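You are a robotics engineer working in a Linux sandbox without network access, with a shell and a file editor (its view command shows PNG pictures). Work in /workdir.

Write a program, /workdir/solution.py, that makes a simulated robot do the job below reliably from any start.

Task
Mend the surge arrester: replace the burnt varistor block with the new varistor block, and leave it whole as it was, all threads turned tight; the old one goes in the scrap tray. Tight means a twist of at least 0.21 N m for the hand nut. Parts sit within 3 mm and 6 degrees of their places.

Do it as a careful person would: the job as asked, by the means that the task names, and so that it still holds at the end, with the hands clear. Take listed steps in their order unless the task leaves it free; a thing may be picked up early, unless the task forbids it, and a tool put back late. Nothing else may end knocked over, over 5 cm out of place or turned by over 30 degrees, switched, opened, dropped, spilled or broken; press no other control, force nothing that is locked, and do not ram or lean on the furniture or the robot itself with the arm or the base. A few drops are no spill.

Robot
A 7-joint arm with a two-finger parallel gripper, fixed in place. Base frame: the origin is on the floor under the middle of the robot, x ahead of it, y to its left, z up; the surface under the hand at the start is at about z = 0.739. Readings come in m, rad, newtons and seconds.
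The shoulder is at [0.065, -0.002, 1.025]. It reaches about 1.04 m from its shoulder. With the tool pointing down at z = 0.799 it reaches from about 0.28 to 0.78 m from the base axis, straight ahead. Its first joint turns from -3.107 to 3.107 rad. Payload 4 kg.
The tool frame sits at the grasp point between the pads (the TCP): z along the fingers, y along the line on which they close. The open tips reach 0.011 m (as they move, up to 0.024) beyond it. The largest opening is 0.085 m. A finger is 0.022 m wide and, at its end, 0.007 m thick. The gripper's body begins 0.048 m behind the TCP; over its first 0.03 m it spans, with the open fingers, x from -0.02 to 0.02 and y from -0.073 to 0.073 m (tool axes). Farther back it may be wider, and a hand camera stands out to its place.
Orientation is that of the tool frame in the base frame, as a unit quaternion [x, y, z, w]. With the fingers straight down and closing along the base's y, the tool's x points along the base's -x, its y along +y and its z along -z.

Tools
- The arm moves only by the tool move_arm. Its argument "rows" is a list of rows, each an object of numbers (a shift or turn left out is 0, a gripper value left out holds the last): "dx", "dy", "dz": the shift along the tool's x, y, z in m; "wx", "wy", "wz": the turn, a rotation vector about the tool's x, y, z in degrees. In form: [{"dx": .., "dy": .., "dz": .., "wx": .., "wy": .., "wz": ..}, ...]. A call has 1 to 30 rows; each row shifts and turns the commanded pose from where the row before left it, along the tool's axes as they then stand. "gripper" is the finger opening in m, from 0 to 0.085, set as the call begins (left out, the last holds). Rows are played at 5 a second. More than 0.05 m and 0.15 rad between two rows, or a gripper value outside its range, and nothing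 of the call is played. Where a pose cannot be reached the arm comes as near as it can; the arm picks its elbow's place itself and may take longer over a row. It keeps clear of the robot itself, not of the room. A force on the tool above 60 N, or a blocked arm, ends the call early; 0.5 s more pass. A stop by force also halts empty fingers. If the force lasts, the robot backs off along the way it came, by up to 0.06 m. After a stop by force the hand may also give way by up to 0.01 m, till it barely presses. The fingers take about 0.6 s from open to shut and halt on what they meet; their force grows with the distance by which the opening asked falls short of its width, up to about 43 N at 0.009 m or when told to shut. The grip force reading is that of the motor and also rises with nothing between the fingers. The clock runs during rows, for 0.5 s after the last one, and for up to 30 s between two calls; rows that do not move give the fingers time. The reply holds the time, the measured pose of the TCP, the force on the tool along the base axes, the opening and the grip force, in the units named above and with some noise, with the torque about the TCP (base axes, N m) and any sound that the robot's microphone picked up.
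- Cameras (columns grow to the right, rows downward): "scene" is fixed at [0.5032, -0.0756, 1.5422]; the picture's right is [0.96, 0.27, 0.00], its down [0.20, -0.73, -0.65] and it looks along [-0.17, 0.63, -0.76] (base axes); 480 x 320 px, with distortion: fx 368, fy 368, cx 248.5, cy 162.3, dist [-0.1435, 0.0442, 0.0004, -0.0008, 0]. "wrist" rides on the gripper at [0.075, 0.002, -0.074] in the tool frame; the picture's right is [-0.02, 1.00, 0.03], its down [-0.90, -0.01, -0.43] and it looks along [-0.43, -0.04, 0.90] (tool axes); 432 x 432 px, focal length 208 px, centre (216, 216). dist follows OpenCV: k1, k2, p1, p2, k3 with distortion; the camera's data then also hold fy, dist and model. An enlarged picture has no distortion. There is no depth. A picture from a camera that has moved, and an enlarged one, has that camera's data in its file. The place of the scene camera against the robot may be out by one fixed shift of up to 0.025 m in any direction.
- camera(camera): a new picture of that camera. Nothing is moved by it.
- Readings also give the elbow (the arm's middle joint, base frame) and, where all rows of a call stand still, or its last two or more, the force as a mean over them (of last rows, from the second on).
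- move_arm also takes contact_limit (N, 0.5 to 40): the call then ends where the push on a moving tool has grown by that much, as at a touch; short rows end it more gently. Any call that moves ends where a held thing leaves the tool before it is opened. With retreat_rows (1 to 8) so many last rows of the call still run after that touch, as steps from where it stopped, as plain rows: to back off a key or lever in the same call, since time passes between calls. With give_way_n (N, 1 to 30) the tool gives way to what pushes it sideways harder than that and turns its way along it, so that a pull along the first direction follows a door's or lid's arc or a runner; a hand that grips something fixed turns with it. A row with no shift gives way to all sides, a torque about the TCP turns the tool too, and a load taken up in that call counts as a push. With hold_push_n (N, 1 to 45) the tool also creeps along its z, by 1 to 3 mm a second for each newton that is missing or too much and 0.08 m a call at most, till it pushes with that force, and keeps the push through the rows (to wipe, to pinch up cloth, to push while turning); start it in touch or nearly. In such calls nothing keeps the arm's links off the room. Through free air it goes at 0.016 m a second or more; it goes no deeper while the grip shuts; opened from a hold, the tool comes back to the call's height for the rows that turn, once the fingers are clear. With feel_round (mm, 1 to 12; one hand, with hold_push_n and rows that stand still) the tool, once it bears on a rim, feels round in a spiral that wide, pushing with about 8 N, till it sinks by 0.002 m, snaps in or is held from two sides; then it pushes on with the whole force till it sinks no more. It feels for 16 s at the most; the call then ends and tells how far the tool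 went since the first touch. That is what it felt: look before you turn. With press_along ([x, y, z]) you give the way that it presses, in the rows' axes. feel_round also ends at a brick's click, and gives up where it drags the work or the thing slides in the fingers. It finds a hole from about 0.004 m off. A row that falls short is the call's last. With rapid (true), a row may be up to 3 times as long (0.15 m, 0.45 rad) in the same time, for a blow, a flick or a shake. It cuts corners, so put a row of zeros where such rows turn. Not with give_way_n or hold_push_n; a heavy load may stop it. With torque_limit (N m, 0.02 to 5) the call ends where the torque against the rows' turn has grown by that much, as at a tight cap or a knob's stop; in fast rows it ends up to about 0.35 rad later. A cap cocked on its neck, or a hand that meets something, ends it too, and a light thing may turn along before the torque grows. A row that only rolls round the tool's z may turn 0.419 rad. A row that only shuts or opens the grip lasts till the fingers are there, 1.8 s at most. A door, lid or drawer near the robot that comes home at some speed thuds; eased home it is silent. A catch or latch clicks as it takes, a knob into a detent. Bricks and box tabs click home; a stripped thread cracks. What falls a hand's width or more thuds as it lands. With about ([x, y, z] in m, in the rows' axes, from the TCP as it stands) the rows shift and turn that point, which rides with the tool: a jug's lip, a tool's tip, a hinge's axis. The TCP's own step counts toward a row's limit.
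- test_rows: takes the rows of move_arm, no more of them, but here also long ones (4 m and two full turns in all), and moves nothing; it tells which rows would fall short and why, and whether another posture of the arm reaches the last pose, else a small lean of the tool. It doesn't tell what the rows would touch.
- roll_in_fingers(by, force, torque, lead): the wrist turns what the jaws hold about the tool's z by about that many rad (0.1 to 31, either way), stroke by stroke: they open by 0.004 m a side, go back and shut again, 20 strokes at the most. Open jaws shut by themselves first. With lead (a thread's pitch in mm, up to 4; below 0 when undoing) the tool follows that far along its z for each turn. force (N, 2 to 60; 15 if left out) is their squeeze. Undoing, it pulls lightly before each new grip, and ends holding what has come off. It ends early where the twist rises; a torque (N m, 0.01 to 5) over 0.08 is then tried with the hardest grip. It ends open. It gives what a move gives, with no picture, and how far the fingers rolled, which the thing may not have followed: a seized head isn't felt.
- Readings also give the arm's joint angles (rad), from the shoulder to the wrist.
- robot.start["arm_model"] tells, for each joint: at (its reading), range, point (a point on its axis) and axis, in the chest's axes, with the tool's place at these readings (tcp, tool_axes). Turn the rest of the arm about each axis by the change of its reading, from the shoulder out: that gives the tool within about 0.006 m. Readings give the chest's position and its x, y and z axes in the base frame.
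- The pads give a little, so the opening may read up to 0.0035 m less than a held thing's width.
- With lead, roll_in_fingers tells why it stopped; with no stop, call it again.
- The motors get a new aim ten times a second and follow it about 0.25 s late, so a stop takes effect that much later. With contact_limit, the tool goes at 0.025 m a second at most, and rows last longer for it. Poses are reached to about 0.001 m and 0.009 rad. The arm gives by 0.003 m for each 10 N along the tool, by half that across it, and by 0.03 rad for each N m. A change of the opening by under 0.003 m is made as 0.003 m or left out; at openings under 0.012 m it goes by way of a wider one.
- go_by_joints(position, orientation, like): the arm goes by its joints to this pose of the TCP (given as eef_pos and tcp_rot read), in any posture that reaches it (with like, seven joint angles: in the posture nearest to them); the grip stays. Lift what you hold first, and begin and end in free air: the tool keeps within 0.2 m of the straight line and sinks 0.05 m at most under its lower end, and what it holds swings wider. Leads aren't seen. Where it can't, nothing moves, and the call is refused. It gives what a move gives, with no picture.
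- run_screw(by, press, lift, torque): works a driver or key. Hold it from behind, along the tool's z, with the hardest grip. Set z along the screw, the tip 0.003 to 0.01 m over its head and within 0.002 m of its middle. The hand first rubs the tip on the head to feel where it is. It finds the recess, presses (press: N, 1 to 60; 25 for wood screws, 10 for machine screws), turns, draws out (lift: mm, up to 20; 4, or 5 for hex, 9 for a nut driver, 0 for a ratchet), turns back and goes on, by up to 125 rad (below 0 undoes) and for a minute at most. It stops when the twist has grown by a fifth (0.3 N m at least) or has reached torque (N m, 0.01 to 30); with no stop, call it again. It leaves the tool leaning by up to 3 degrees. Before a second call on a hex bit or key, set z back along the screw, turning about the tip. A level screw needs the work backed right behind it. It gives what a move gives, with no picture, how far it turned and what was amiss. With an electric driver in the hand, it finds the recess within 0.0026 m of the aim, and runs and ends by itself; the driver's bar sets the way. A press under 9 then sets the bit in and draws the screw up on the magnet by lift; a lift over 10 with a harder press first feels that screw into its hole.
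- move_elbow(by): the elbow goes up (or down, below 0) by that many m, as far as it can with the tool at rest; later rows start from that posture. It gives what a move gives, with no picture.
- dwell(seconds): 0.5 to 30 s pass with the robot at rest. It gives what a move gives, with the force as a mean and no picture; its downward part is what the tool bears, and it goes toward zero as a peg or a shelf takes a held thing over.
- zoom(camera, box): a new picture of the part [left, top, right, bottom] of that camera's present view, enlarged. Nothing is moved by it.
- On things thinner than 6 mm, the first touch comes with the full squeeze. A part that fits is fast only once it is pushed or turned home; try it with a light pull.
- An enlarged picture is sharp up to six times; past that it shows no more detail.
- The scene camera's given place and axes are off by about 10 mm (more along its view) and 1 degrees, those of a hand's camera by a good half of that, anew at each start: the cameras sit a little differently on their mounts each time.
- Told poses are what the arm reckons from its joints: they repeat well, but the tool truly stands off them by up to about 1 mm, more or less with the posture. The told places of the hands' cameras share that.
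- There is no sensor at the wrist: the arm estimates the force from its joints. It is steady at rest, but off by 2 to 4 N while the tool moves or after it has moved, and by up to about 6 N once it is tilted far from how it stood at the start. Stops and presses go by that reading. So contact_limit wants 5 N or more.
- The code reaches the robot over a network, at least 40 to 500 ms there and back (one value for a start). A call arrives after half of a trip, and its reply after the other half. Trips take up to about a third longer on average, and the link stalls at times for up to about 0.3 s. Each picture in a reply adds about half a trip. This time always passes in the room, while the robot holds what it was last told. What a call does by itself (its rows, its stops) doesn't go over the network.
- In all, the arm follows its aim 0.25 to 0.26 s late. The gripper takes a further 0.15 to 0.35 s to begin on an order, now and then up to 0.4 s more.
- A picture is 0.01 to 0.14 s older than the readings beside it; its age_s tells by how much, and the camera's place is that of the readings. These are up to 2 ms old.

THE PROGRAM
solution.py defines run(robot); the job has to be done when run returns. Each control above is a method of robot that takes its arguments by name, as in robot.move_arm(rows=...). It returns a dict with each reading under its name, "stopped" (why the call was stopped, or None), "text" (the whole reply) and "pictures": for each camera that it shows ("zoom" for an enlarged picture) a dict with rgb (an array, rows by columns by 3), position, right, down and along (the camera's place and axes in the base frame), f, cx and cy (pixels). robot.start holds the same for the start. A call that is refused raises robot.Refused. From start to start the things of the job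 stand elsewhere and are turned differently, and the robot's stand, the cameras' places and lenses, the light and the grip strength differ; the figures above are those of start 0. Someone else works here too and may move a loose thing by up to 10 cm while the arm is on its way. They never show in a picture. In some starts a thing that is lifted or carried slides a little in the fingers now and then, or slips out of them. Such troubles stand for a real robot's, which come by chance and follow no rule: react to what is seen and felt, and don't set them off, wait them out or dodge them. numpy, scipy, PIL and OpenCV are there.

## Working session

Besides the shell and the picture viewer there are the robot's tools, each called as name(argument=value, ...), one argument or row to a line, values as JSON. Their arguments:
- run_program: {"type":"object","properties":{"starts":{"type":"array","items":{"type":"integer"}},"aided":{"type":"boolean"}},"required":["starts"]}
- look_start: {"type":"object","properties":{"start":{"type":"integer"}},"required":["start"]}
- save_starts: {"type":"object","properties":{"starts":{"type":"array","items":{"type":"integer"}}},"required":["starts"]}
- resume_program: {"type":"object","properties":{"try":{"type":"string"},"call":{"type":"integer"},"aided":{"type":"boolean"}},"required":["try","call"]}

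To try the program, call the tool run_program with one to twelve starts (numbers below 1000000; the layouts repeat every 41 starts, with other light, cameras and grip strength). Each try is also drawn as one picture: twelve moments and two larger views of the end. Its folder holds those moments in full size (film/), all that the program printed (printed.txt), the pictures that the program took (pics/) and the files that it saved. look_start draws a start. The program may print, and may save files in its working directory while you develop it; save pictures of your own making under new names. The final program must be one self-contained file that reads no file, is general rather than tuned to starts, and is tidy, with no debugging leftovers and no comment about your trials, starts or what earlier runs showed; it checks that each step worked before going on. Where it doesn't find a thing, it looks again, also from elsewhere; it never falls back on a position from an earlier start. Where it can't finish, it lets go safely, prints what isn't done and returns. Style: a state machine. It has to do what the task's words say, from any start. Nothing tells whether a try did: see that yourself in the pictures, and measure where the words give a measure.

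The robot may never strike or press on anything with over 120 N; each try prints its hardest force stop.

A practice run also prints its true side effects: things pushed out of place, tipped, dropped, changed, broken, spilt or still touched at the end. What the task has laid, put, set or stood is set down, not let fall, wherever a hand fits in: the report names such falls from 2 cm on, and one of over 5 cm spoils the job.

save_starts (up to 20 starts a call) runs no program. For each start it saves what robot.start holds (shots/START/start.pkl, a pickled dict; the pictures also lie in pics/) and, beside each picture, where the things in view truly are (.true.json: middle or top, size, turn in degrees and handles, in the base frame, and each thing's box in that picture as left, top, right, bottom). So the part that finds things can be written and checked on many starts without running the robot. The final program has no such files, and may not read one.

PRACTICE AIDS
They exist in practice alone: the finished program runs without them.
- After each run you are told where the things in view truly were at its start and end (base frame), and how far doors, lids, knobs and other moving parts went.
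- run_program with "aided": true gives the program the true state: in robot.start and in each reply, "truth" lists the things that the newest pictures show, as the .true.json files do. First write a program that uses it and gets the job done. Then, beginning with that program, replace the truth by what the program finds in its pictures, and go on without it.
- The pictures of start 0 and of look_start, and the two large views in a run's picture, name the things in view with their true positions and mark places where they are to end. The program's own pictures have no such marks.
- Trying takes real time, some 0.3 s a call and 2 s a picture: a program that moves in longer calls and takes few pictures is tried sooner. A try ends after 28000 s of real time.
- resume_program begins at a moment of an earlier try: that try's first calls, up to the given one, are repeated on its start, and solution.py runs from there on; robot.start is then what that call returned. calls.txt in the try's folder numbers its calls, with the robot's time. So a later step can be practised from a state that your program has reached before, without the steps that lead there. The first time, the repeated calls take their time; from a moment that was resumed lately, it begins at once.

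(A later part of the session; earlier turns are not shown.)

```bash
cd /workdir && cat src/c_vision.py src/d_calib.py src/e_finding.py
```

```text
# ---------------------------------------------------------------- pictures

class View:
    """A picture together with the camera that took it."""

    def __init__(self, picture):
        self.rgb = np.asarray(picture["rgb"], np.float32)
        self.position = np.array(picture["position"], float)
        self.axes = np.column_stack([picture["right"], picture["down"], picture["along"]])
        self.focal = np.array([picture["f"], picture.get("fy", picture["f"])])
        self.centre = np.array([picture["cx"], picture["cy"]]) - 0.5
        self.dist = picture.get("dist")
        self.hidden = np.zeros(self.rgb.shape[:2], np.float32)
        self._edges = {}

    def correct(self, shift, turn):
        self.position = self.position + shift
        self.axes = self.axes @ Rotation.from_rotvec(turn).as_matrix()

    def project(self, points):
        local = (points - self.position) @ self.axes
        flat = local[..., :2] / np.maximum(local[..., 2:], 1e-3)
        if self.dist is not None:
            r2 = np.minimum((flat ** 2).sum(-1, keepdims=True), 1.2)
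            flat = flat * (1 + self.dist[0] * r2 + self.dist[1] * r2 ** 2)
        return flat * self.focal + self.centre

    def rays(self, pixels):
        flat = (pixels - self.centre) / self.focal
        return np.concatenate([flat, np.ones_like(flat[..., :1])], -1) @ self.axes.T

    def on_plane(self, pixels, z):
        rays = self.rays(pixels)
        return self.position + rays * (z - self.position[2]) / rays[..., 2:]

    def pixel_size(self, point):
        return (point - self.position) @ self.axes[:, 2] / self.focal[0]

    def sample(self, image, points, outside=0.0):
        """Values of an image of this view's size where the points appear."""
        pixels = np.clip(self.project(points), -9, 9999).reshape(-1, 2).astype(np.float32)
        rows = np.resize(pixels, (len(pixels) // 1024 + 1, 1024, 2))
        values = cv2.remap(image, rows, None, cv2.INTER_LINEAR, borderValue=(outside,) * 4)
        values = values.reshape(-1, *image.shape[2:])[:len(pixels)]
        return values.reshape(*points.shape[:-1], *image.shape[2:])

    def hide(self, points):
        """Mark what lies behind the convex body that the points span."""
        points = points[(points - self.position) @ self.axes[:, 2] > 5 * MM]
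        if len(points):
            cv2.fillConvexPoly(self.hidden, cv2.convexHull(self.project(points).astype(np.int32)), 1.0)

    def shows(self, points):
        return self.sample(self.hidden, points, outside=1.0) < 0.01

    @cached_property
    def tints(self):
        """Each pixel's brightness, red over green, and green over blue, as logarithms."""
        red, green, blue = np.log(cv2.GaussianBlur(self.rgb, (0, 0), 0.7) + 8).transpose(2, 0, 1)
        return np.dstack([(red + green + blue) / 3, red - green, green - blue])

    def edges(self, blur):
        """Thin edges as (cos, sin) of twice their normal's angle, spread over blur pixels."""
        if not self._edges:
            self._edges[0] = thin_edges(self.rgb)
        blur = max(1.0, round(blur, 1))
        if blur not in self._edges:
            spread = cv2.GaussianBlur(self._edges[0], (0, 0), blur) * float(2.5 * blur)
            self._edges[blur] = spread / np.sqrt(0.6 + 0.4 * (spread ** 2).sum(2, keepdims=True))
        return self._edges[blur]


def thin_edges(rgb):
    smooth = cv2.GaussianBlur(rgb, (0, 0), 1.3)
    gx, gy = cv2.Sobel(smooth, -1, 1, 0), cv2.Sobel(smooth, -1, 0, 1)
    doubled = np.dstack([(gx * gx - gy * gy).sum(2), 2 * (gx * gy).sum(2)])
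    power = length(doubled) + 1e-6
    angle = 0.5 * np.arctan2(doubled[..., 1], doubled[..., 0])
    across = np.dstack([np.cos(angle), np.sin(angle)])
    grid = np.dstack(np.indices(power.shape)[::-1]).astype(np.float32)
    ridge = np.ones(power.shape, bool)
    for side in (grid + across, grid - across):
        ridge &= power >= cv2.remap(power, side, None, cv2.INTER_LINEAR)
    grain = 8 * np.percentile(power, 30) + 30
    weight = ridge * np.clip(np.log(power / grain) / 4, 0, 1)
    return (doubled * (weight / power)[..., None]).astype(np.float32)


def edge_support(view, points, tangents, blur):
    """How well the picture's edges run along the points: near 1 on an edge, near 0 elsewhere."""
    middle = points.reshape(-1, *tangents.shape).mean(0)
    du, dv = unit(view.project(middle + tangents * 1e-4) - view.project(middle) + 1e-9).T
    normals = np.column_stack([dv * dv - du * du, -2 * du * dv])
    return (view.sample(view.edges(blur), points) * normals).sum(-1).mean(-1)


def fit_pose(shape, view, guess, shifts, turns=()):
    """Move the shape from the guess until its edges lie on those of the view.

    Each shift (a vector) and turn (a rotation vector) is one freedom, as long as the doubt about it.
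    Returns the pose and the share of its edges that the view bears out.
    """
    freedoms = np.array([[*s, 0, 0, 0] for s in shifts] + [[0, 0, 0, *t] for t in turns], float)
    sweeps = length(freedoms[:, :3]) + length(freedoms[:, 3:]) * shape.span
    random = np.random.default_rng(0)

    def moved(amounts):
        step = amounts @ freedoms
        return Pose(guess.centre + step[:3], Rotation.from_rotvec(step[3:]).apply(guess.axis))

    best, spread = np.zeros(len(freedoms)), np.eye(len(freedoms))
    for blur, count in ((0.9 * MM, 250), (0.6 * MM, 100), (0.35 * MM, 50), (0.2 * MM, 50)):
        points, tangents = shape.outline(moved(best), view.position)
        points = Rotation.from_rotvec(-best @ freedoms[:, 3:]).apply(points)
        spread = spread + np.diag(np.minimum(1.5 * blur / sweeps, 0.5) ** 2)
        for _ in range(5):
            trials = random.multivariate_normal(best, spread, count * len(freedoms))
            trials[0] = best
            steps = trials @ freedoms
            placed = points @ Rotation.from_rotvec(-steps[:, 3:]).as_matrix() + guess.centre + steps[:, None, :3]
            scores = edge_support(view, placed, tangents, blur / view.pixel_size(guess.centre))
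            order = np.argsort(0.004 * (trials ** 2).sum(1) - scores)
            best, score = trials[order[0]], scores[order[0]]
            elite = trials[order[:20]] - best
            spread = 0.1 * spread + 0.7 * elite.T @ elite / len(elite)
    return moved(best), score


def fit_freely(shape, view, guess, turn=0.12):
    return fit_pose(shape, view, guess, np.eye(3) * 3 * MM, frame_about(guess.axis, heading(1.0)).T[:2] * turn)


# ---------------------------------------------------------------- the hand camera's true place

def level_grid(centre, half, step):
    """Points of a level square round the centre, rows along x and columns along y."""
    offsets = np.arange(-half, half + step / 2, step)
    x, y = np.meshgrid(offsets, offsets, indexing="ij")
    return centre + np.dstack([x, y, 0 * x])


def find_brass_ring(view, guess, doubt):
    """Pixels round the bright ring on the dark hand nut, which is within doubt of the guess."""
    red = cv2.GaussianBlur(view.rgb[..., 0], (0, 0), 1.0)
    places = level_grid(guess, doubt, 0.5 * MM).reshape(-1, 1, 3)
    best = (0, None, None)
    for size in (0.85, 0.95, 1.05, 1.17, 1.3):
        ring = view.sample(red, places + circle(5 * MM * size, 0, 16))
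        knob = view.sample(red, places + np.vstack([circle(r * MM * size, 0, 12) for r in (7, 10.5)]), 255)
        contrast = np.percentile(ring, 25, axis=1) / (np.percentile(knob, 85, axis=1) + 5)
        if contrast.max() > best[0]:
            best = (contrast.max(), places[contrast.argmax(), 0], 5.7 * MM * size)
    contrast, centre, radius = best
    if contrast < 1.1:
        return None
    outward = circle(1, 0, 36)
    for _ in range(3):
        radii = radius + np.linspace(-0.9, 0.9, 31) * MM
        profile = view.sample(red, centre + outward[:, None] * radii[:, None])
        fall = np.maximum(-np.gradient(profile, axis=1), 0.01) ** 4
        found = (fall * radii).sum(1) / fall.sum(1)
        rim = centre + outward * found[:, None]
        centre, radius = 2 * rim.mean(0) - centre, found.mean()
    return view.project(rim)


def calibrate(sightings, height):
    """Solve for the camera's error from sightings (tool axes, view, ring pixels) of the brass ring.

    Returns the camera's shift (tool axes) and turn (its own axes), the ring's middle, and the misfit.
    """
    _, first_view, first_pixels = sightings[0]
    expected = np.r_[np.zeros(6), first_view.on_plane(first_pixels, height).mean(0), 6 * MM]
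    doubts = np.r_[np.repeat([0.006, 0.012, 0.02], 3), 0.5 * MM]

    def misfits(errors):
        shift, turn, centre, radius = np.split(expected + errors * doubts, [3, 6, 9])
        gaps = []
        for tool, view, pixels in sightings:
            eye = view.position + tool @ shift
            rays = Rotation.from_rotvec(view.axes @ turn).apply(view.rays(pixels))
            gaps.append(length(eye + rays * (centre[2] - eye[2]) / rays[:, 2:] - centre) - radius)
        return np.concatenate(gaps)

    solved = least_squares(lambda errors: np.r_[misfits(errors) / (0.7 * MM), errors], np.zeros(10), loss="soft_l1")
    shift, turn, centre, _ = np.split(expected + solved.x * doubts, [3, 6, 9])
    return shift, turn, centre, misfits(solved.x).std()


def measure_plate(views, ring):
    """The parts' size against the nominal one, and the middle of the end plate under the brass ring."""
    def support(scale):
        plate, pose = make_plate(scale).shape, Pose(ring - UP * 23.2 * MM * scale)
        places = pose.centre + UP * np.arange(-3, 1, 0.1)[:, None] * MM
        scores = 0
        for view in views:
            points, tangents = plate.outline(pose, view.position)
            scores = scores + edge_support(view, places[:, None] + points, tangents, 0.25 * MM / view.pixel_size(ring))
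        return scores.max() / len(views), scale, places[scores.argmax()]

    return max(map(support, np.arange(0.85, 1.22, 0.0025)), key=lambda found: found[0])


# ---------------------------------------------------------------- finding things

TILE = 0.028


def find_arrester(view, centre, half):
    """The foot of the closed arrester in a level square: a brown body on a white flange on a dark base."""
    places = level_grid(centre, half, 4 * MM).reshape(-1, 3)
    toward = np.arctan2(*(view.position - places).T[1::-1])

    def arc(radius, z, span):
        angles = toward[:, None] + np.linspace(-span, span, 9)
        offsets = np.dstack([radius * np.cos(angles), radius * np.sin(angles), np.full_like(angles, z)])
        return np.sort(view.sample(view.tints, places[:, None] + offsets * MM), axis=1).T

    table, base, flange, body = arc(90, 0, 1.9), arc(46, 7, 1.9), arc(32, 14, 1.6), arc(23, 70, 0.8)
    cues = [flange[0, 2] - base[0, 5], 1.5 * (table[0, 4] - base[0, 5]),
            flange[0, 2] - body[0, 5], 3 * (body[1, 2] - flange[1, 4])]
    scores = np.prod(np.clip(cues, 0, 1.2), axis=0) ** 0.25 * view.shows(places)
    return places[scores.argmax()] if scores.max() > 0.45 else None


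def alike(tints, wanted):
    """From 1 where the tints are the wanted one, light and shade allowed for, down to 0."""
    leeway = [0.45, 0.1, 0.1] + abs(wanted) * [0, 0.3, 0.3]
    return np.exp(-0.5 * (((tints - wanted) / leeway) ** 2).sum(-1))


def is_plain(view, points):
    """Which points lie on an even patch of the picture."""
    pixel = view.pixel_size(points.reshape(-1, 3).mean(0))
    tints = cv2.GaussianBlur(view.tints, (0, 0), 1.2 * MM / pixel)
    slope = length(np.dstack(np.gradient(tints, axis=(0, 1)))) * float(MM / pixel)
    return view.sample(slope, points, outside=1.0) < 0.012


def find_bare_table(view, grid, cell):
    """The cells of the grid in wide, even stretches that have the colour found round its middle."""
    plain, tints = is_plain(view, grid) & view.shows(grid), view.sample(view.tints, grid)
    patches, count = ndimage.label(ndimage.distance_transform_edt(plain, cell) > 0.02)
    central = (patches > 0) & (length(grid - grid.mean((0, 1))) < 0.25)
    bare = np.zeros_like(plain)
    for patch in (patches == number for number in range(1, count + 1)):
        if patch.sum() * cell ** 2 > 0.01 and (patch & central).any():
            bare |= patch & (alike(np.median(tints[patch], 0), np.median(tints[central], 0)) > 0.6)
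    return plain & (ndimage.distance_transform_edt(~bare, cell) < 0.022)


@dataclass
class Rectangle:
    """A level rectangle: its middle, the heading of its first side, and its half sides."""
    centre: np.ndarray
    yaw: float
    half: np.ndarray

    @property
    def axes(self):
        return np.column_stack([heading(self.yaw), heading(self.yaw + np.pi / 2)])

    def local(self, points):
        return (points - self.centre) @ self.axes

    def outside(self, points):
        """How far the points are outside, seen from above; below zero for those inside."""
        return (abs(self.local(points)) - self.half).max(-1)


def find_leaflet(view, is_bare, foot):
    """The ground under the leaflet that leans back behind the arrester; its first side points away."""
    along, back = np.arange(-0.45, 0.45, 5 * MM), np.arange(0.06, 0.24, 2 * MM)
    best = (15, None, None, None)
    for yaw in azimuth(foot) + np.arange(-0.8, 0.8, 0.01):
        away = heading(yaw)
        lines = foot + back[:, None, None] * away + along[:, None] * heading(yaw + np.pi / 2)
        shadow, paper = (view.sample(view.tints, lines + side * away)[..., 0] for side in (-3 * MM, 3 * MM))
        step = np.clip((paper - shadow) / 0.15, -1, 1) * ~is_bare(lines + 0.03 * away)
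        votes = (step * is_bare(lines - 0.03 * away)).sum(1)
        if votes.max() > best[0]:
            best = (votes.max(), yaw, lines[votes.argmax()], step[votes.argmax()])
    _, yaw, line, step = best
    if line is None:
        return None
    gathered = np.cumsum(np.maximum(step, 0) - 0.35)
    last = (gathered - np.minimum.accumulate(gathered)).argmax()
    ends = line[[gathered[:last + 1].argmin(), last]]
    return Rectangle(ends.mean(0) + 0.1 * heading(yaw), yaw, np.array([0.1, length(ends[1] - ends[0]) / 2]))


def find_tray(view, grid, cell, table_tint):
    """The red tray: where the picture is red both at the height of its foot and of its rim."""
    red = np.minimum(*(view.sample(view.tints, grid + UP * z)[..., 1] for z in (0, 0.028))) - table_tint[1] > 0.45
    red = ndimage.binary_opening(ndimage.binary_fill_holes(red), iterations=round(0.01 / cell))
    outlines, _ = cv2.findContours(red.T.astype(np.uint8, order="C"), cv2.RETR_EXTERNAL, cv2.CHAIN_APPROX_SIMPLE)
    for outline in sorted(outlines, key=cv2.contourArea, reverse=True):
        middle, sides, angle = cv2.minAreaRect(outline)
        half = np.array(sides) * cell / 2
        if 0.04 < half.min() and 0.058 < half.max() < 0.11:
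            return Rectangle(grid[0, 0] + np.r_[middle, 0] * cell, np.radians(angle), half)
    return None


def likeness(part, view, table_tint, pose, shifts=np.zeros((1, 3)), blur=0.5 * MM):
    """For each shift of the pose, how much the view looks like the part there, by outline and colour."""
    middles = pose.centre + shifts[:, None]
    points, tangents = part.shape.outline(pose, view.position)
    skin, tints = part.skin(pose, view.position)
    edges = edge_support(view, middles + points, tangents, blur / view.pixel_size(pose.centre))
    return edges * alike(view.sample(view.tints, middles + skin) - table_tint, tints).mean(-1)


def resting_poses(part, view, table_tint, tiles):
    """For each way to rest on each tile of the floor, the likeness and pose that suit best; the best first."""
    shifts, found = level_grid(np.zeros(3), TILE / 2, 2 * MM).reshape(-1, 3), []
    for tile in tiles:
        if length(view.sample(view.edges(2.0), tile + 1.6 * shifts + UP * part.shape.height / 2)).mean() < 0.03:
            continue
        for axis in part.resting_axes():
            centre = tile + UP * part.shape.rest_height(np.arccos(axis[2]))
            scores = likeness(part, view, table_tint, Pose(centre, axis), shifts, 1.3 * MM)
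            found.append((scores.max(), Pose(centre + shifts[scores.argmax()], axis)))
    return sorted(found, key=lambda entry: -entry[0])
```

```bash
cd /workdir && cat src/f_arm.py src/g_bench.py
```

```text
# ---------------------------------------------------------------- the arm and its hand

SHOULDER = np.array([0.06, 0.0, 1.025])
UPPER_ARM, FOREARM, HAND = 0.4208, 0.3143, 0.3095
WIDEST = 0.085
PAD_HALF_WIDTH = 0.011


def azimuth(point):
    return np.arctan2(point[1] - SHOULDER[1], point[0] - SHOULDER[0])


def fingertip(gap):
    """How far beyond the TCP the fingers end at this opening."""
    return np.sqrt(0.057 ** 2 - (gap / 2 - 0.005) ** 2) - 0.032


@dataclass(frozen=True, eq=False)
class Tool:
    """A pose of the TCP whose fingers close on a level line; they lean by tilt toward the heading yaw."""
    position: np.ndarray
    yaw: float
    tilt: float = 0.0

    @classmethod
    def at(cls, point, offset, yaw, tilt=0.0):
        """The pose that has the point at this offset in its axes."""
        return cls(point - cls(point, yaw, tilt).axes @ offset, yaw, tilt)

    @cached_property
    def axes(self):
        return Rotation.from_euler("ZY", [self.yaw, -self.tilt]).as_matrix() * [-1, 1, -1]

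    @property
    def wrist(self):
        return self.position - HAND * self.axes[:, 2] - SHOULDER

    def shifted(self, by):
        return Tool(self.position + by, self.yaw, self.tilt)

    def no_lower_than(self, z):
        return self.shifted(UP * max(0.0, z - self.position[2]))

    def within_reach(self):
        spare = np.sqrt(0.715 ** 2 - self.wrist[2] ** 2) - length(self.wrist[:2])
        return self.shifted(unit(self.wrist * LEVEL) * min(spare, 0.0))

    def unwound(self):
        """The same pose, its yaw counted so that the last joint turns to it without passing its stop."""
        middle = azimuth(self.position) - np.pi
        return Tool(self.position, middle + wrap(self.yaw - middle), self.tilt)

    def way_to(self, goal, step=0.04):
        shift, turn = goal.position - self.position, np.array([goal.yaw - self.yaw, goal.tilt - self.tilt])
        count = int(max(length(shift) / step, length(turn) / 0.12)) + 1
        return [Tool(self.position + shift * share, *(turn * share + [self.yaw, self.tilt]))
                for share in np.arange(1, count + 1) / count]

    def strain(self):
        """Near zero for a pose that is easy on the arm, infinite for one beyond it."""
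        reach, out = length(self.wrist), unit(self.wrist * LEVEL)
        if not 0.28 < reach < 0.734:
            return np.inf
        slope = np.arcsin(self.wrist[2] / reach) - np.arccos(
            (FOREARM ** 2 + reach ** 2 - UPPER_ARM ** 2) / (2 * FOREARM * reach))
        forearm = out * np.cos(slope) + UP * np.sin(slope)
        x, y, z = self.axes.T
        hinge = np.cross(forearm, z)
        twist, bend = angle_between(hinge, np.cross(UP, out)), angle_between(forearm, z)
        roll = abs(np.arctan2(hinge @ x, -hinge @ y))
        if twist > 1.8 or not 0.15 < bend < 1.9 or roll > 2.85:
            return np.inf
        beyond_ease = [(reach - 0.69) / 0.015, (twist - 1.1) / 0.5, (0.5 - bend) / 0.25, (roll - 2.3) / 0.4]
        return (np.maximum(beyond_ease, 0) ** 2).sum()


class Arm:
    """Moves the robot and keeps its latest readings."""

    def __init__(self, robot):
        self.robot = robot
        self.read(robot.start)

    def read(self, reply):
        self.position = np.array(reply["eef_pos"])
        self.axes = Rotation.from_quat(reply["tcp_rot"]).as_matrix()
        self.gap = reply["finger_gap"]
        about = azimuth(self.position) - np.pi + reply["joint angles"][6]
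        yaw = about + wrap(np.arctan2(-self.axes[0, 1], self.axes[1, 1]) - about)
        self.tool = Tool(self.position, yaw, np.arctan2(-self.axes[2, 0], -self.axes[2, 2]))

    def call(self, control, **arguments):
        reply = getattr(self.robot, control)(**arguments)
        self.read(reply)
        if "left the tool" in reply["text"]:
            raise Slipped
        return reply

    def follow(self, way, **options):
        """Go through the poses and come to rest. Tells whether the last one was reached."""
        rows, position, axes = [], self.position, self.axes
        for pose in [*way, way[-1]]:
            shift = (pose.position - position) @ axes
            turn = np.degrees(Rotation.from_matrix(axes.T @ pose.axes).as_rotvec())
            rows.append(dict(zip(("dx", "dy", "dz", "wx", "wy", "wz"), map(float, [*shift, *turn]))))
            position, axes = pose.position, pose.axes
        for first in range(0, len(rows), 30):
            reply = self.call("move_arm", rows=rows[first:first + 30], **options)
            if reply["stopped"] or "out of reach" in reply["text"]:
                return False
        return True

    def move(self, goal, step=0.04, **options):
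        """A straight move, turning the short way."""
        goal = Tool(goal.position, self.tool.yaw + wrap(goal.yaw - self.tool.yaw), goal.tilt)
        return self.follow(self.tool.way_to(goal, step), **options)

    def settle(self, goal):
        for _ in range(4):
            self.move(goal, step=0.01)
            if length((goal.position - self.position) * LEVEL) < 0.4 * MM:
                break

    def feel_down(self, goal, force=7):
        """Go to the goal or until something is touched. Returns the height that is left."""
        self.move(goal, step=4 * MM, contact_limit=force)
        return self.position[2] - goal.position[2]

    def grip(self, gap):
        self.call("move_arm", rows=[{"dx": 0.0}], gripper=float(np.clip(gap, 0, WIDEST)))

    def swing_to(self, goal):
        """Go by the joints to a pose high in free air, ending with the elbow up."""
        turn = azimuth(goal.position)
        like = [turn, 0.4, 0.0, 1.3, 0.0, 1.4, goal.unwound().yaw - turn + np.pi]
        try:
            self.call("go_by_joints", position=goal.position.tolist(), like=[float(angle) for angle in like],
                      orientation=Rotation.from_matrix(goal.axes).as_quat().tolist())
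        except self.robot.Refused:
            self.follow(self.tool.way_to(goal.unwound()))


class Hand:
    """The gripper's bulk, and the camera that rides on it."""

    def __init__(self, arm):
        self.arm = arm
        self.shift, self.turn = np.zeros(3), np.zeros(3)
        self.lens = View(arm.robot.camera(camera="wrist")["pictures"]["wrist"])
        self.lens.position = (self.lens.position - arm.position) @ arm.axes
        self.lens.axes = arm.axes.T @ self.lens.axes

    def correct(self, shift, turn):
        self.shift, self.turn = shift, turn
        self.lens.correct(shift, turn)

    def boxes(self, gap):
        """The hand as boxes, each with its ranges along the tool's x, y and z: first the fingers and the palm."""
        pad, tip, (x, y, z) = gap / 2 / MM, fingertip(gap) / MM, self.lens.position / MM
        finger = np.array([[(-11, 11), (pad, pad + 7.5), (tip - 38, tip)],
                           [(-14, 14), (pad, pad + 14), (tip - 40, tip - 16)],
                           [(-15, 15), (pad, pad + 30), (-48, tip - 38)]])
        rest = [[(-22, 22), (-70, 70), (-95, -46)],
                [(-38, 38), (-38, 38), (-250, -92)],
                [(-56, -30), (-20, 20), (-120, -80)],
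                [(x - 15, x + 23), (y - 22, y + 22), (-135, z - 2)],
                [(0, 85), (-47, 47), (-165, -135)],
                [(-50, 50), (-50, 50), (-360, -250)]]
        return np.concatenate([finger, finger * [[1], [-1], [1]], rest]) * MM

    def points(self, gap):
        return np.vstack([box_points(box) for box in self.boxes(gap)])

    def look(self, point=None, half=None):
        """The whole picture, or an enlarged one that reaches half to each side of the point."""
        if point is None:
            view = View(self.arm.robot.camera(camera="wrist")["pictures"]["wrist"])
        else:
            local, size = (point - self.arm.position) @ self.arm.axes, len(self.lens.rgb)
            reach = int(np.clip(half / self.lens.pixel_size(local), size / 12, size / 2))
            u, v = (int(pixel) for pixel in np.clip(self.lens.project(local), reach, size - reach))
            box = [u - reach, v - reach, u + reach, v + reach]
            view = View(self.arm.robot.zoom(camera="wrist", box=box)["pictures"]["zoom"])
        view.correct(self.arm.axes @ self.shift, self.turn)
        for box in self.boxes(self.arm.gap)[:7]:
            view.hide(self.arm.position + box_points(box) @ self.arm.axes.T)
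        return view


def box_points(ranges):
    """Points on the faces of a box."""
    ticks = [np.linspace(low, high, min(int(abs(high - low) / 0.02) * 2 + 3, 11)) for low, high in ranges]
    points = np.stack(np.meshgrid(*ticks), -1).reshape(-1, 3)
    return points[np.isclose(points[..., None], ranges).any((1, 2))]


# ---------------------------------------------------------------- what stands on the table

class Bench:
    """A map of the table round the arrester, whose foot and scale are known."""

    CELL = 2 * MM
    LEAFLET_SLOPE = 1.45
    TRAY_FLOOR, TRAY_RIM = 0.004, 0.034

    def __init__(self, view, foot, scale):
        self.foot, self.scale = foot, scale
        self.rod_top = foot[2] + 132.5 * MM * scale
        self.grid = level_grid(foot, 0.56, self.CELL)
        self.bare = find_bare_table(view, self.grid, self.CELL)
        self.tint = self.table_tint(view)
        self.leaflet = find_leaflet(view, self.is_bare, foot)
        self.tray = self.tray_in(view)
        self.parts = []

    def is_bare(self, points):
        cells = np.clip(np.round((points - self.grid[0, 0]) / self.CELL).astype(int), 0, len(self.grid) - 1)
        return self.bare[cells[..., 0], cells[..., 1]]

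    def table_tint(self, view):
        points = self.grid[self.bare]
        points = points[view.shows(points)]
        return np.median(view.sample(view.tints, points) if len(points) > 50 else view.tints.reshape(-1, 3), axis=0)

    def tray_in(self, view):
        return find_tray(view, self.grid, self.CELL, self.tint)

    def off_axis(self, points):
        return length((points - self.foot) * LEVEL)

    def tiles_in(self, view, centre, half):
        """Tiles of the floor round the centre on which the view could show a loose part."""
        if self.leaflet:
            corners = np.array([(-1, -1), (-1, 1), (1, 1), (1, -1)]) * self.leaflet.half
            rise = (corners[:, :1] + self.leaflet.half[0]) * self.LEAFLET_SLOPE
            view.hide(self.leaflet.centre + corners @ self.leaflet.axes.T + UP * rise)
        tiles = level_grid(at_height(centre, self.foot[2] + 2 * MM), half, TILE).reshape(-1, 3)
        return tiles[view.shows(tiles[:, None] + circle(TILE / 2, 0, 4)).any(1)]

    def posts(self):
        """The arrester's base, its rod and the parts as upright cylinders: middle, radius, top."""
        for radius, top in ((54, 7), (37, 14), (27, 29), (6, 134)):
            yield self.foot, radius * MM * self.scale, self.foot[2] + top * MM * self.scale
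        for part in self.parts:
            if part.pose:
                hull = part.shape.hull(part.pose)
                yield part.pose.centre, length((hull - part.pose.centre) * LEVEL).max(), hull[:, 2].max()

    def overlap(self, points, margin, but=None):
        """How far the points must rise to clear the table and all on it (but one pose) with a margin sideways."""
        tops = np.full(points.shape[:-1], self.foot[2])
        for centre, radius, top in self.posts():
            if not (but and centre is but.centre):
                tops[(length(points[..., :2] - centre[:2]) < radius + margin) & (tops < top)] = top
        if self.tray:
            outside = self.tray.outside(points) + 3 * MM
            tray = np.where(abs(outside) < 4 * MM + margin, self.TRAY_RIM, self.TRAY_FLOOR * (outside < 0))
            tops = np.maximum(tops, self.foot[2] + tray)
        if self.leaflet:
            behind = self.leaflet.local(points)[..., 0] + self.leaflet.half[0] + margin
            sheet = (self.leaflet.outside(points) < margin) * behind * self.LEAFLET_SLOPE
            tops = np.maximum(tops, self.foot[2] + sheet)
        return (tops - points[..., 2]).max(-1)

    def free_spot(self, part):
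        """A place near the arrester and easy to reach, with room for a part and the hand."""
        room = ndimage.distance_transform_edt(self.bare, self.CELL)
        for centre, radius, top in self.posts():
            keep_off = radius + 0.2 * (top - self.foot[2]) - 0.02
            room = np.minimum(room, length(self.grid[..., :2] - centre[:2]) - keep_off)
        awkward = np.maximum(abs(length(self.grid[..., :2] - SHOULDER[:2]) - 0.53) - 0.07, 0)
        cost = abs(self.off_axis(self.grid) - 0.13 - part.shape.height) + 10 * np.maximum(0.08 - room, 0) + 5 * awkward
        return self.grid.reshape(-1, 3)[cost.argmin()]

    def rule_out(self, spot):
        self.bare &= length(self.grid - spot) > 0.02
```

```bash
cd /workdir && cat src/h_handler.py
```

```text
# ---------------------------------------------------------------- handling one part

YAWS = np.radians(np.arange(-345, 0, 7.5))
TILTS = np.radians([0, 10, -10, 20, -20, 30, -30, 35, -40, -48, -55])
PLUMB = np.radians(4)
HOVER = 0.04
SEEN = 0.25

# Room left round the hand, spare opening of the fingers, and the cost of making do with that little.
FITS = ((0.012, 0.02, 0.0), (0.004, 0.014, 1.0), (-0.002, 0.008, 12.0))


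@dataclass
class Stance:
    """A pose in which to take or leave a part, with the fingers' opening for it."""
    tool: Tool
    gap: float
    cost: float


def overlook(point, distance=0.4, turn=-0.4):
    """A pose high over the table from which the hand's camera sees all round the point."""
    point = point + heading(azimuth(point)) * max(0.0, 0.44 - length(point[:2] - SHOULDER[:2]))
    return Tool.at(point, (-0.03, 0, distance), azimuth(point) + turn, 0.1).within_reach()


def upright_tilt(hold):
    """The tool's tilt at which a part that is held so (a pose in the tool's axes) stands upright."""
    return np.arctan2(-hold.axis[0], -hold.axis[2])


class Handler:
    """Plans and makes the hand's moves among the things on the bench."""

    def __init__(self, hand, bench):
        self.arm, self.hand, self.bench = hand.arm, hand, bench
        self.part = self.hold = None

    # -------- planning

    def stances(self, options, part):
        """Those of the options (cost, tool) that the arm can come down to without touching, the best first."""
        ranked = []
        for cost, tool in options:
            carried = self.bench.rod_top + 0.04 + part.shape.height - part.grip_depth * MM * part.shape.scale
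            cost += tool.strain() + tool.no_lower_than(carried).strain()
            ranked.append((cost + 0.2 * abs(tool.unwound().yaw - azimuth(tool.position) + 1.0), tool))
        gaps = [min(part.shape.width + spare, WIDEST) for _, spare, _ in FITS]
        bulks = [self.hand.points(gap) for gap in gaps]
        tries = [(cost + FITS[fit][2], tool, fit) for cost, tool in ranked if cost < np.inf for fit in range(len(FITS))]
        for cost, tool, fit in sorted(tries, key=lambda entry: entry[0]):
            if self.bench.overlap(tool.position + bulks[fit] @ tool.axes.T, FITS[fit][0], but=part.pose) < 0:
                yield Stance(tool, gaps[fit], cost)

    @staticmethod
    def hold_of(part, tool):
        """How the part, where it is now, comes to sit between fingers that close in this pose."""
        axis = part.pose.axis @ tool.axes
        axis = unit(axis * ([0, 1, 0] if abs(axis[1]) > 0.7 else [1, 0, 1]))
        return Pose((part.pose.centre - tool.position) @ tool.axes * [1, 0, 1],
                    -axis if part.two_way and axis[2] > 0 else axis)

    def grasp_options(self, part, tilts):
        shape, pose = part.shape, part.pose
        depth = part.grip_depth * MM * shape.scale
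        if abs(pose.axis[2]) > np.cos(2 * PLUMB):
            yaws = azimuth(pose.centre) + YAWS
        else:
            yaws = np.arctan2(pose.axis[1], pose.axis[0]) + np.array([0, np.pi])
        waist = pose.centre + pose.axis * (shape.height / 2 - 0.5 * depth)
        for tilt in tilts:
            corner = 7 * MM * np.cos(tilt) + PAD_HALF_WIDTH * abs(np.sin(tilt))
            if pose.lean < 2 * PLUMB:
                rise = corner - 0.5 * depth
            else:
                rise = max(0.0, shape.hull(pose)[:, 2].min() + 2 * MM + corner - waist[2])
            for yaw, spare in product(yaws, (0, 0.15 * depth, 0.35 * depth)):
                tool = Tool.at(waist + UP * (rise + spare), (0, 0, fingertip(shape.width) - 7 * MM), yaw, tilt)
                needed = upright_tilt(self.hold_of(part, tool))
                beyond = abs(needed - np.clip(needed, TILTS.min(), TILTS.max()))
                yield 4 * abs(needed) - needed + 20 * (beyond > 0.2) + spare / MM, tool

    def plan_grasp(self, part, for_rod, tilts=TILTS):
        """The best grasp; if it is for the rod and there is any such, one in which the part goes straight on."""
        fallback, suits = None, {}
        for stance in self.stances(self.grasp_options(part, tilts), part):
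            fallback = fallback or stance
            if not for_rod or stance.cost > fallback.cost + 6:
                break
            hold = self.hold_of(part, stance.tool)
            key = round(upright_tilt(hold), 1)
            if key not in suits:
                suits[key] = self.plan_seating(part, hold) is not None
            if suits[key]:
                return stance
        if fallback is None:
            raise GiveUp(f"the hand cannot get at the {part.name}")
        return fallback

    def plan_seating(self, part, hold):
        tilt = upright_tilt(hold)
        if not -PLUMB < tilt < 0.65:
            return None
        options = [(0.0, Tool.at(part.seat.centre, hold.centre, yaw, tilt)) for yaw in azimuth(self.bench.foot) + YAWS]
        stance = next(self.stances(options, part), None)
        return stance if stance and stance.cost < FITS[-1][2] + 8 else None

    def plan_release(self, spots):
        """How to leave the held part on one of the spots: upright, or else lying across the arm's heading."""
        needed, options = upright_tilt(self.hold), []
        tilts = [needed + off for off in (0, -0.1, 0.1, -0.2, 0.2, -np.pi / 2, np.pi / 2)]
        for (rank, spot), tilt, turn in product(enumerate(spots), tilts, YAWS):
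            if TILTS.min() - 0.15 < tilt < TILTS.max() + 0.1:
                pose = Pose(spot, Tool(spot, turn, tilt).axes @ self.hold.axis)
                middle = spot + UP * (self.part.shape.rest_height(pose.lean) + 3 * MM)
                cost = rank + 20 * pose.lean + 20 * pose.axis[0] ** 2
                options.append((cost, Tool.at(middle, self.hold.centre, azimuth(spot) + turn, tilt)))
        return next(self.stances(options, self.part), None)

    # -------- moving

    def clear_height(self, way):
        """The TCP's height at which the hand and what it holds pass over everything on the way."""
        bulk = self.hand.points(self.arm.gap)
        if self.part:
            bulk = np.vstack([bulk, self.part.shape.hull(self.hold)])
        points = np.array([tool.position * LEVEL + bulk @ tool.axes.T for tool in way])
        return self.bench.overlap(points, 0.025).max() + 0.01

    def travel(self, goal):
        """Up, across and down to the goal; by way of easy poses where the direct way is beyond the arm."""
        start, goal = self.arm.tool, goal.unwound()
        easy = [Tool(at_height(SHOULDER + 0.52 * heading(azimuth(end.position)), end.position[2]), end.yaw)
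                for end in (start, goal)]
        for stops in ([start, goal], [start, *easy, goal]):
            height = self.clear_height([start, *way_through(stops)])
            stops = [stop.no_lower_than(height) for stop in stops]
            if all(tool.strain() < np.inf for tool in way_through(stops)):
                break
        way = start.way_to(stops[0], 0.025) + way_through(stops) + stops[-1].way_to(goal, 0.025)
        if not self.arm.follow(way):
            raise Hindered

    def rise(self):
        self.arm.move(self.arm.tool.no_lower_than(self.clear_height([self.arm.tool])), step=0.02)

    def close_on(self, part):
        """Grip the part. Tells whether the fingers stopped at its width."""
        self.arm.grip(part.shape.width - 0.012)
        return abs(self.arm.gap - part.shape.width + MM) < 4 * MM

    def take_over(self, part):
        self.part, self.hold = part, self.hold_of(part, self.arm.tool)
        part.pose = None

    def let_go(self, gap):
        if self.part:
            self.part.pose = self.held_pose()
        self.part = self.hold = None
        self.arm.grip(gap)

    # -------- looking

    def held_pose(self):
        return Pose(self.arm.position + self.arm.axes @ self.hold.centre, self.arm.axes @ self.hold.axis)

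    def look_at(self, part, pose):
        return self.hand.look(pose.centre, part.shape.span + 0.022)

    def check_hold(self):
        """See how the part sits in the fingers now. Tells whether it has moved in them."""
        shape, expected = self.part.shape, self.held_pose()
        if self.arm.gap < shape.width - 6 * MM:
            raise Slipped
        view = self.look_at(self.part, expected)
        across = self.arm.axes[:, 1]
        pose, support = fit_pose(shape, view, expected, np.array([4 * UP, 0.7 * across, 0.2 * np.cross(UP, across)]) * MM)
        turned, better = fit_pose(shape, view, expected, self.arm.axes.T * [[4], [0.7], [4]] * MM, [0.15 * across])
        print('    hold', (pose.centre - expected.centre) @ self.arm.axes * 1000, round(support, 2), (turned.centre - expected.centre) @ self.arm.axes * 1000, round(angle_between(turned.axis, expected.axis), 3), round(better, 2))  # DEV
        if better > support + 0.08:
            pose = Pose(turned.centre, turned.axis if angle_between(turned.axis, pose.axis) > 0.04 else pose.axis)
        self.hold = Pose((pose.centre - self.arm.position) @ self.arm.axes, pose.axis @ self.arm.axes)
        return max(support, better) > 0.35

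    def confirm(self, part, expected, rise=0.0):
        """The part's pose if a close look shows it near the expected one, give or take rise in height."""
        view = self.look_at(part, expected)
        if expected.lean < PLUMB:
            pose, _ = fit_pose(part.shape, view, Pose(expected.centre), np.diag([3 * MM, 3 * MM, rise + 0.02 * MM]))
        else:
            pose, _ = fit_freely(part.shape, view, expected)
        score = likeness(part, view, self.bench.table_tint(view), pose)[0]
        print('    confirm', part.name, (pose.centre - expected.centre) * 1000, pose.axis, round(_, 2), round(score, 2))  # DEV
        return pose if score > SEEN else None

    def search(self, part, centre, half=0.15):
        """The pose of the part if it rests in view round the centre, in whatever way."""
        view = self.hand.look(centre, half)
        tried = [other.pose.centre for other in self.bench.parts if other is not part and other.pose]
        tried, looks = [self.bench.foot, *tried], 0
        for score, rough in resting_poses(part, view, self.bench.table_tint(view), self.bench.tiles_in(view, centre, 1.3 * half)):
            if score < 0.6 * SEEN or looks == 3:
                break
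            if length((np.array(tried) - rough.centre) * LEVEL).min() > 0.022:
                tried, looks = [*tried, rough.centre], looks + 1
                print('    rough', round(score, 2), rough)  # DEV
                pose = self.examine(part, rough)
                if pose:
                    return pose
        return None

    def examine(self, part, rough):
        """The part's pose by a close look at a rough one, if it is the part that rests there."""
        view, table = self.look_at(part, rough), self.bench.foot[2]
        tint = self.bench.table_tint(view)
        guesses = resting_poses(part, view, tint, [at_height(rough.centre, table + 2 * MM)])
        poses = [fit_freely(part.shape, view, guess)[0] for guess in [rough] + [pose for _, pose in guesses[:4]]]
        scores = [likeness(part, view, tint, pose)[0] for pose in poses]
        pose = poses[np.argmax(scores)]
        print('    examine', np.round(scores, 2), pose)  # DEV
        if max(scores) < SEEN:
            return None
        if pose.lean < PLUMB and abs(pose.centre[2] - part.shape.height / 2 - table) < 3.5 * MM:
            return Pose(view.on_plane(view.project(pose.centre), table + part.shape.height / 2))
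        return pose


def way_through(stops):
    """The poses from the first stop on through the others, with a short rest at each."""
    return [tool for here, there in zip(stops, stops[1:]) for tool in (here, *here.way_to(there))] + stops[-1:]
```

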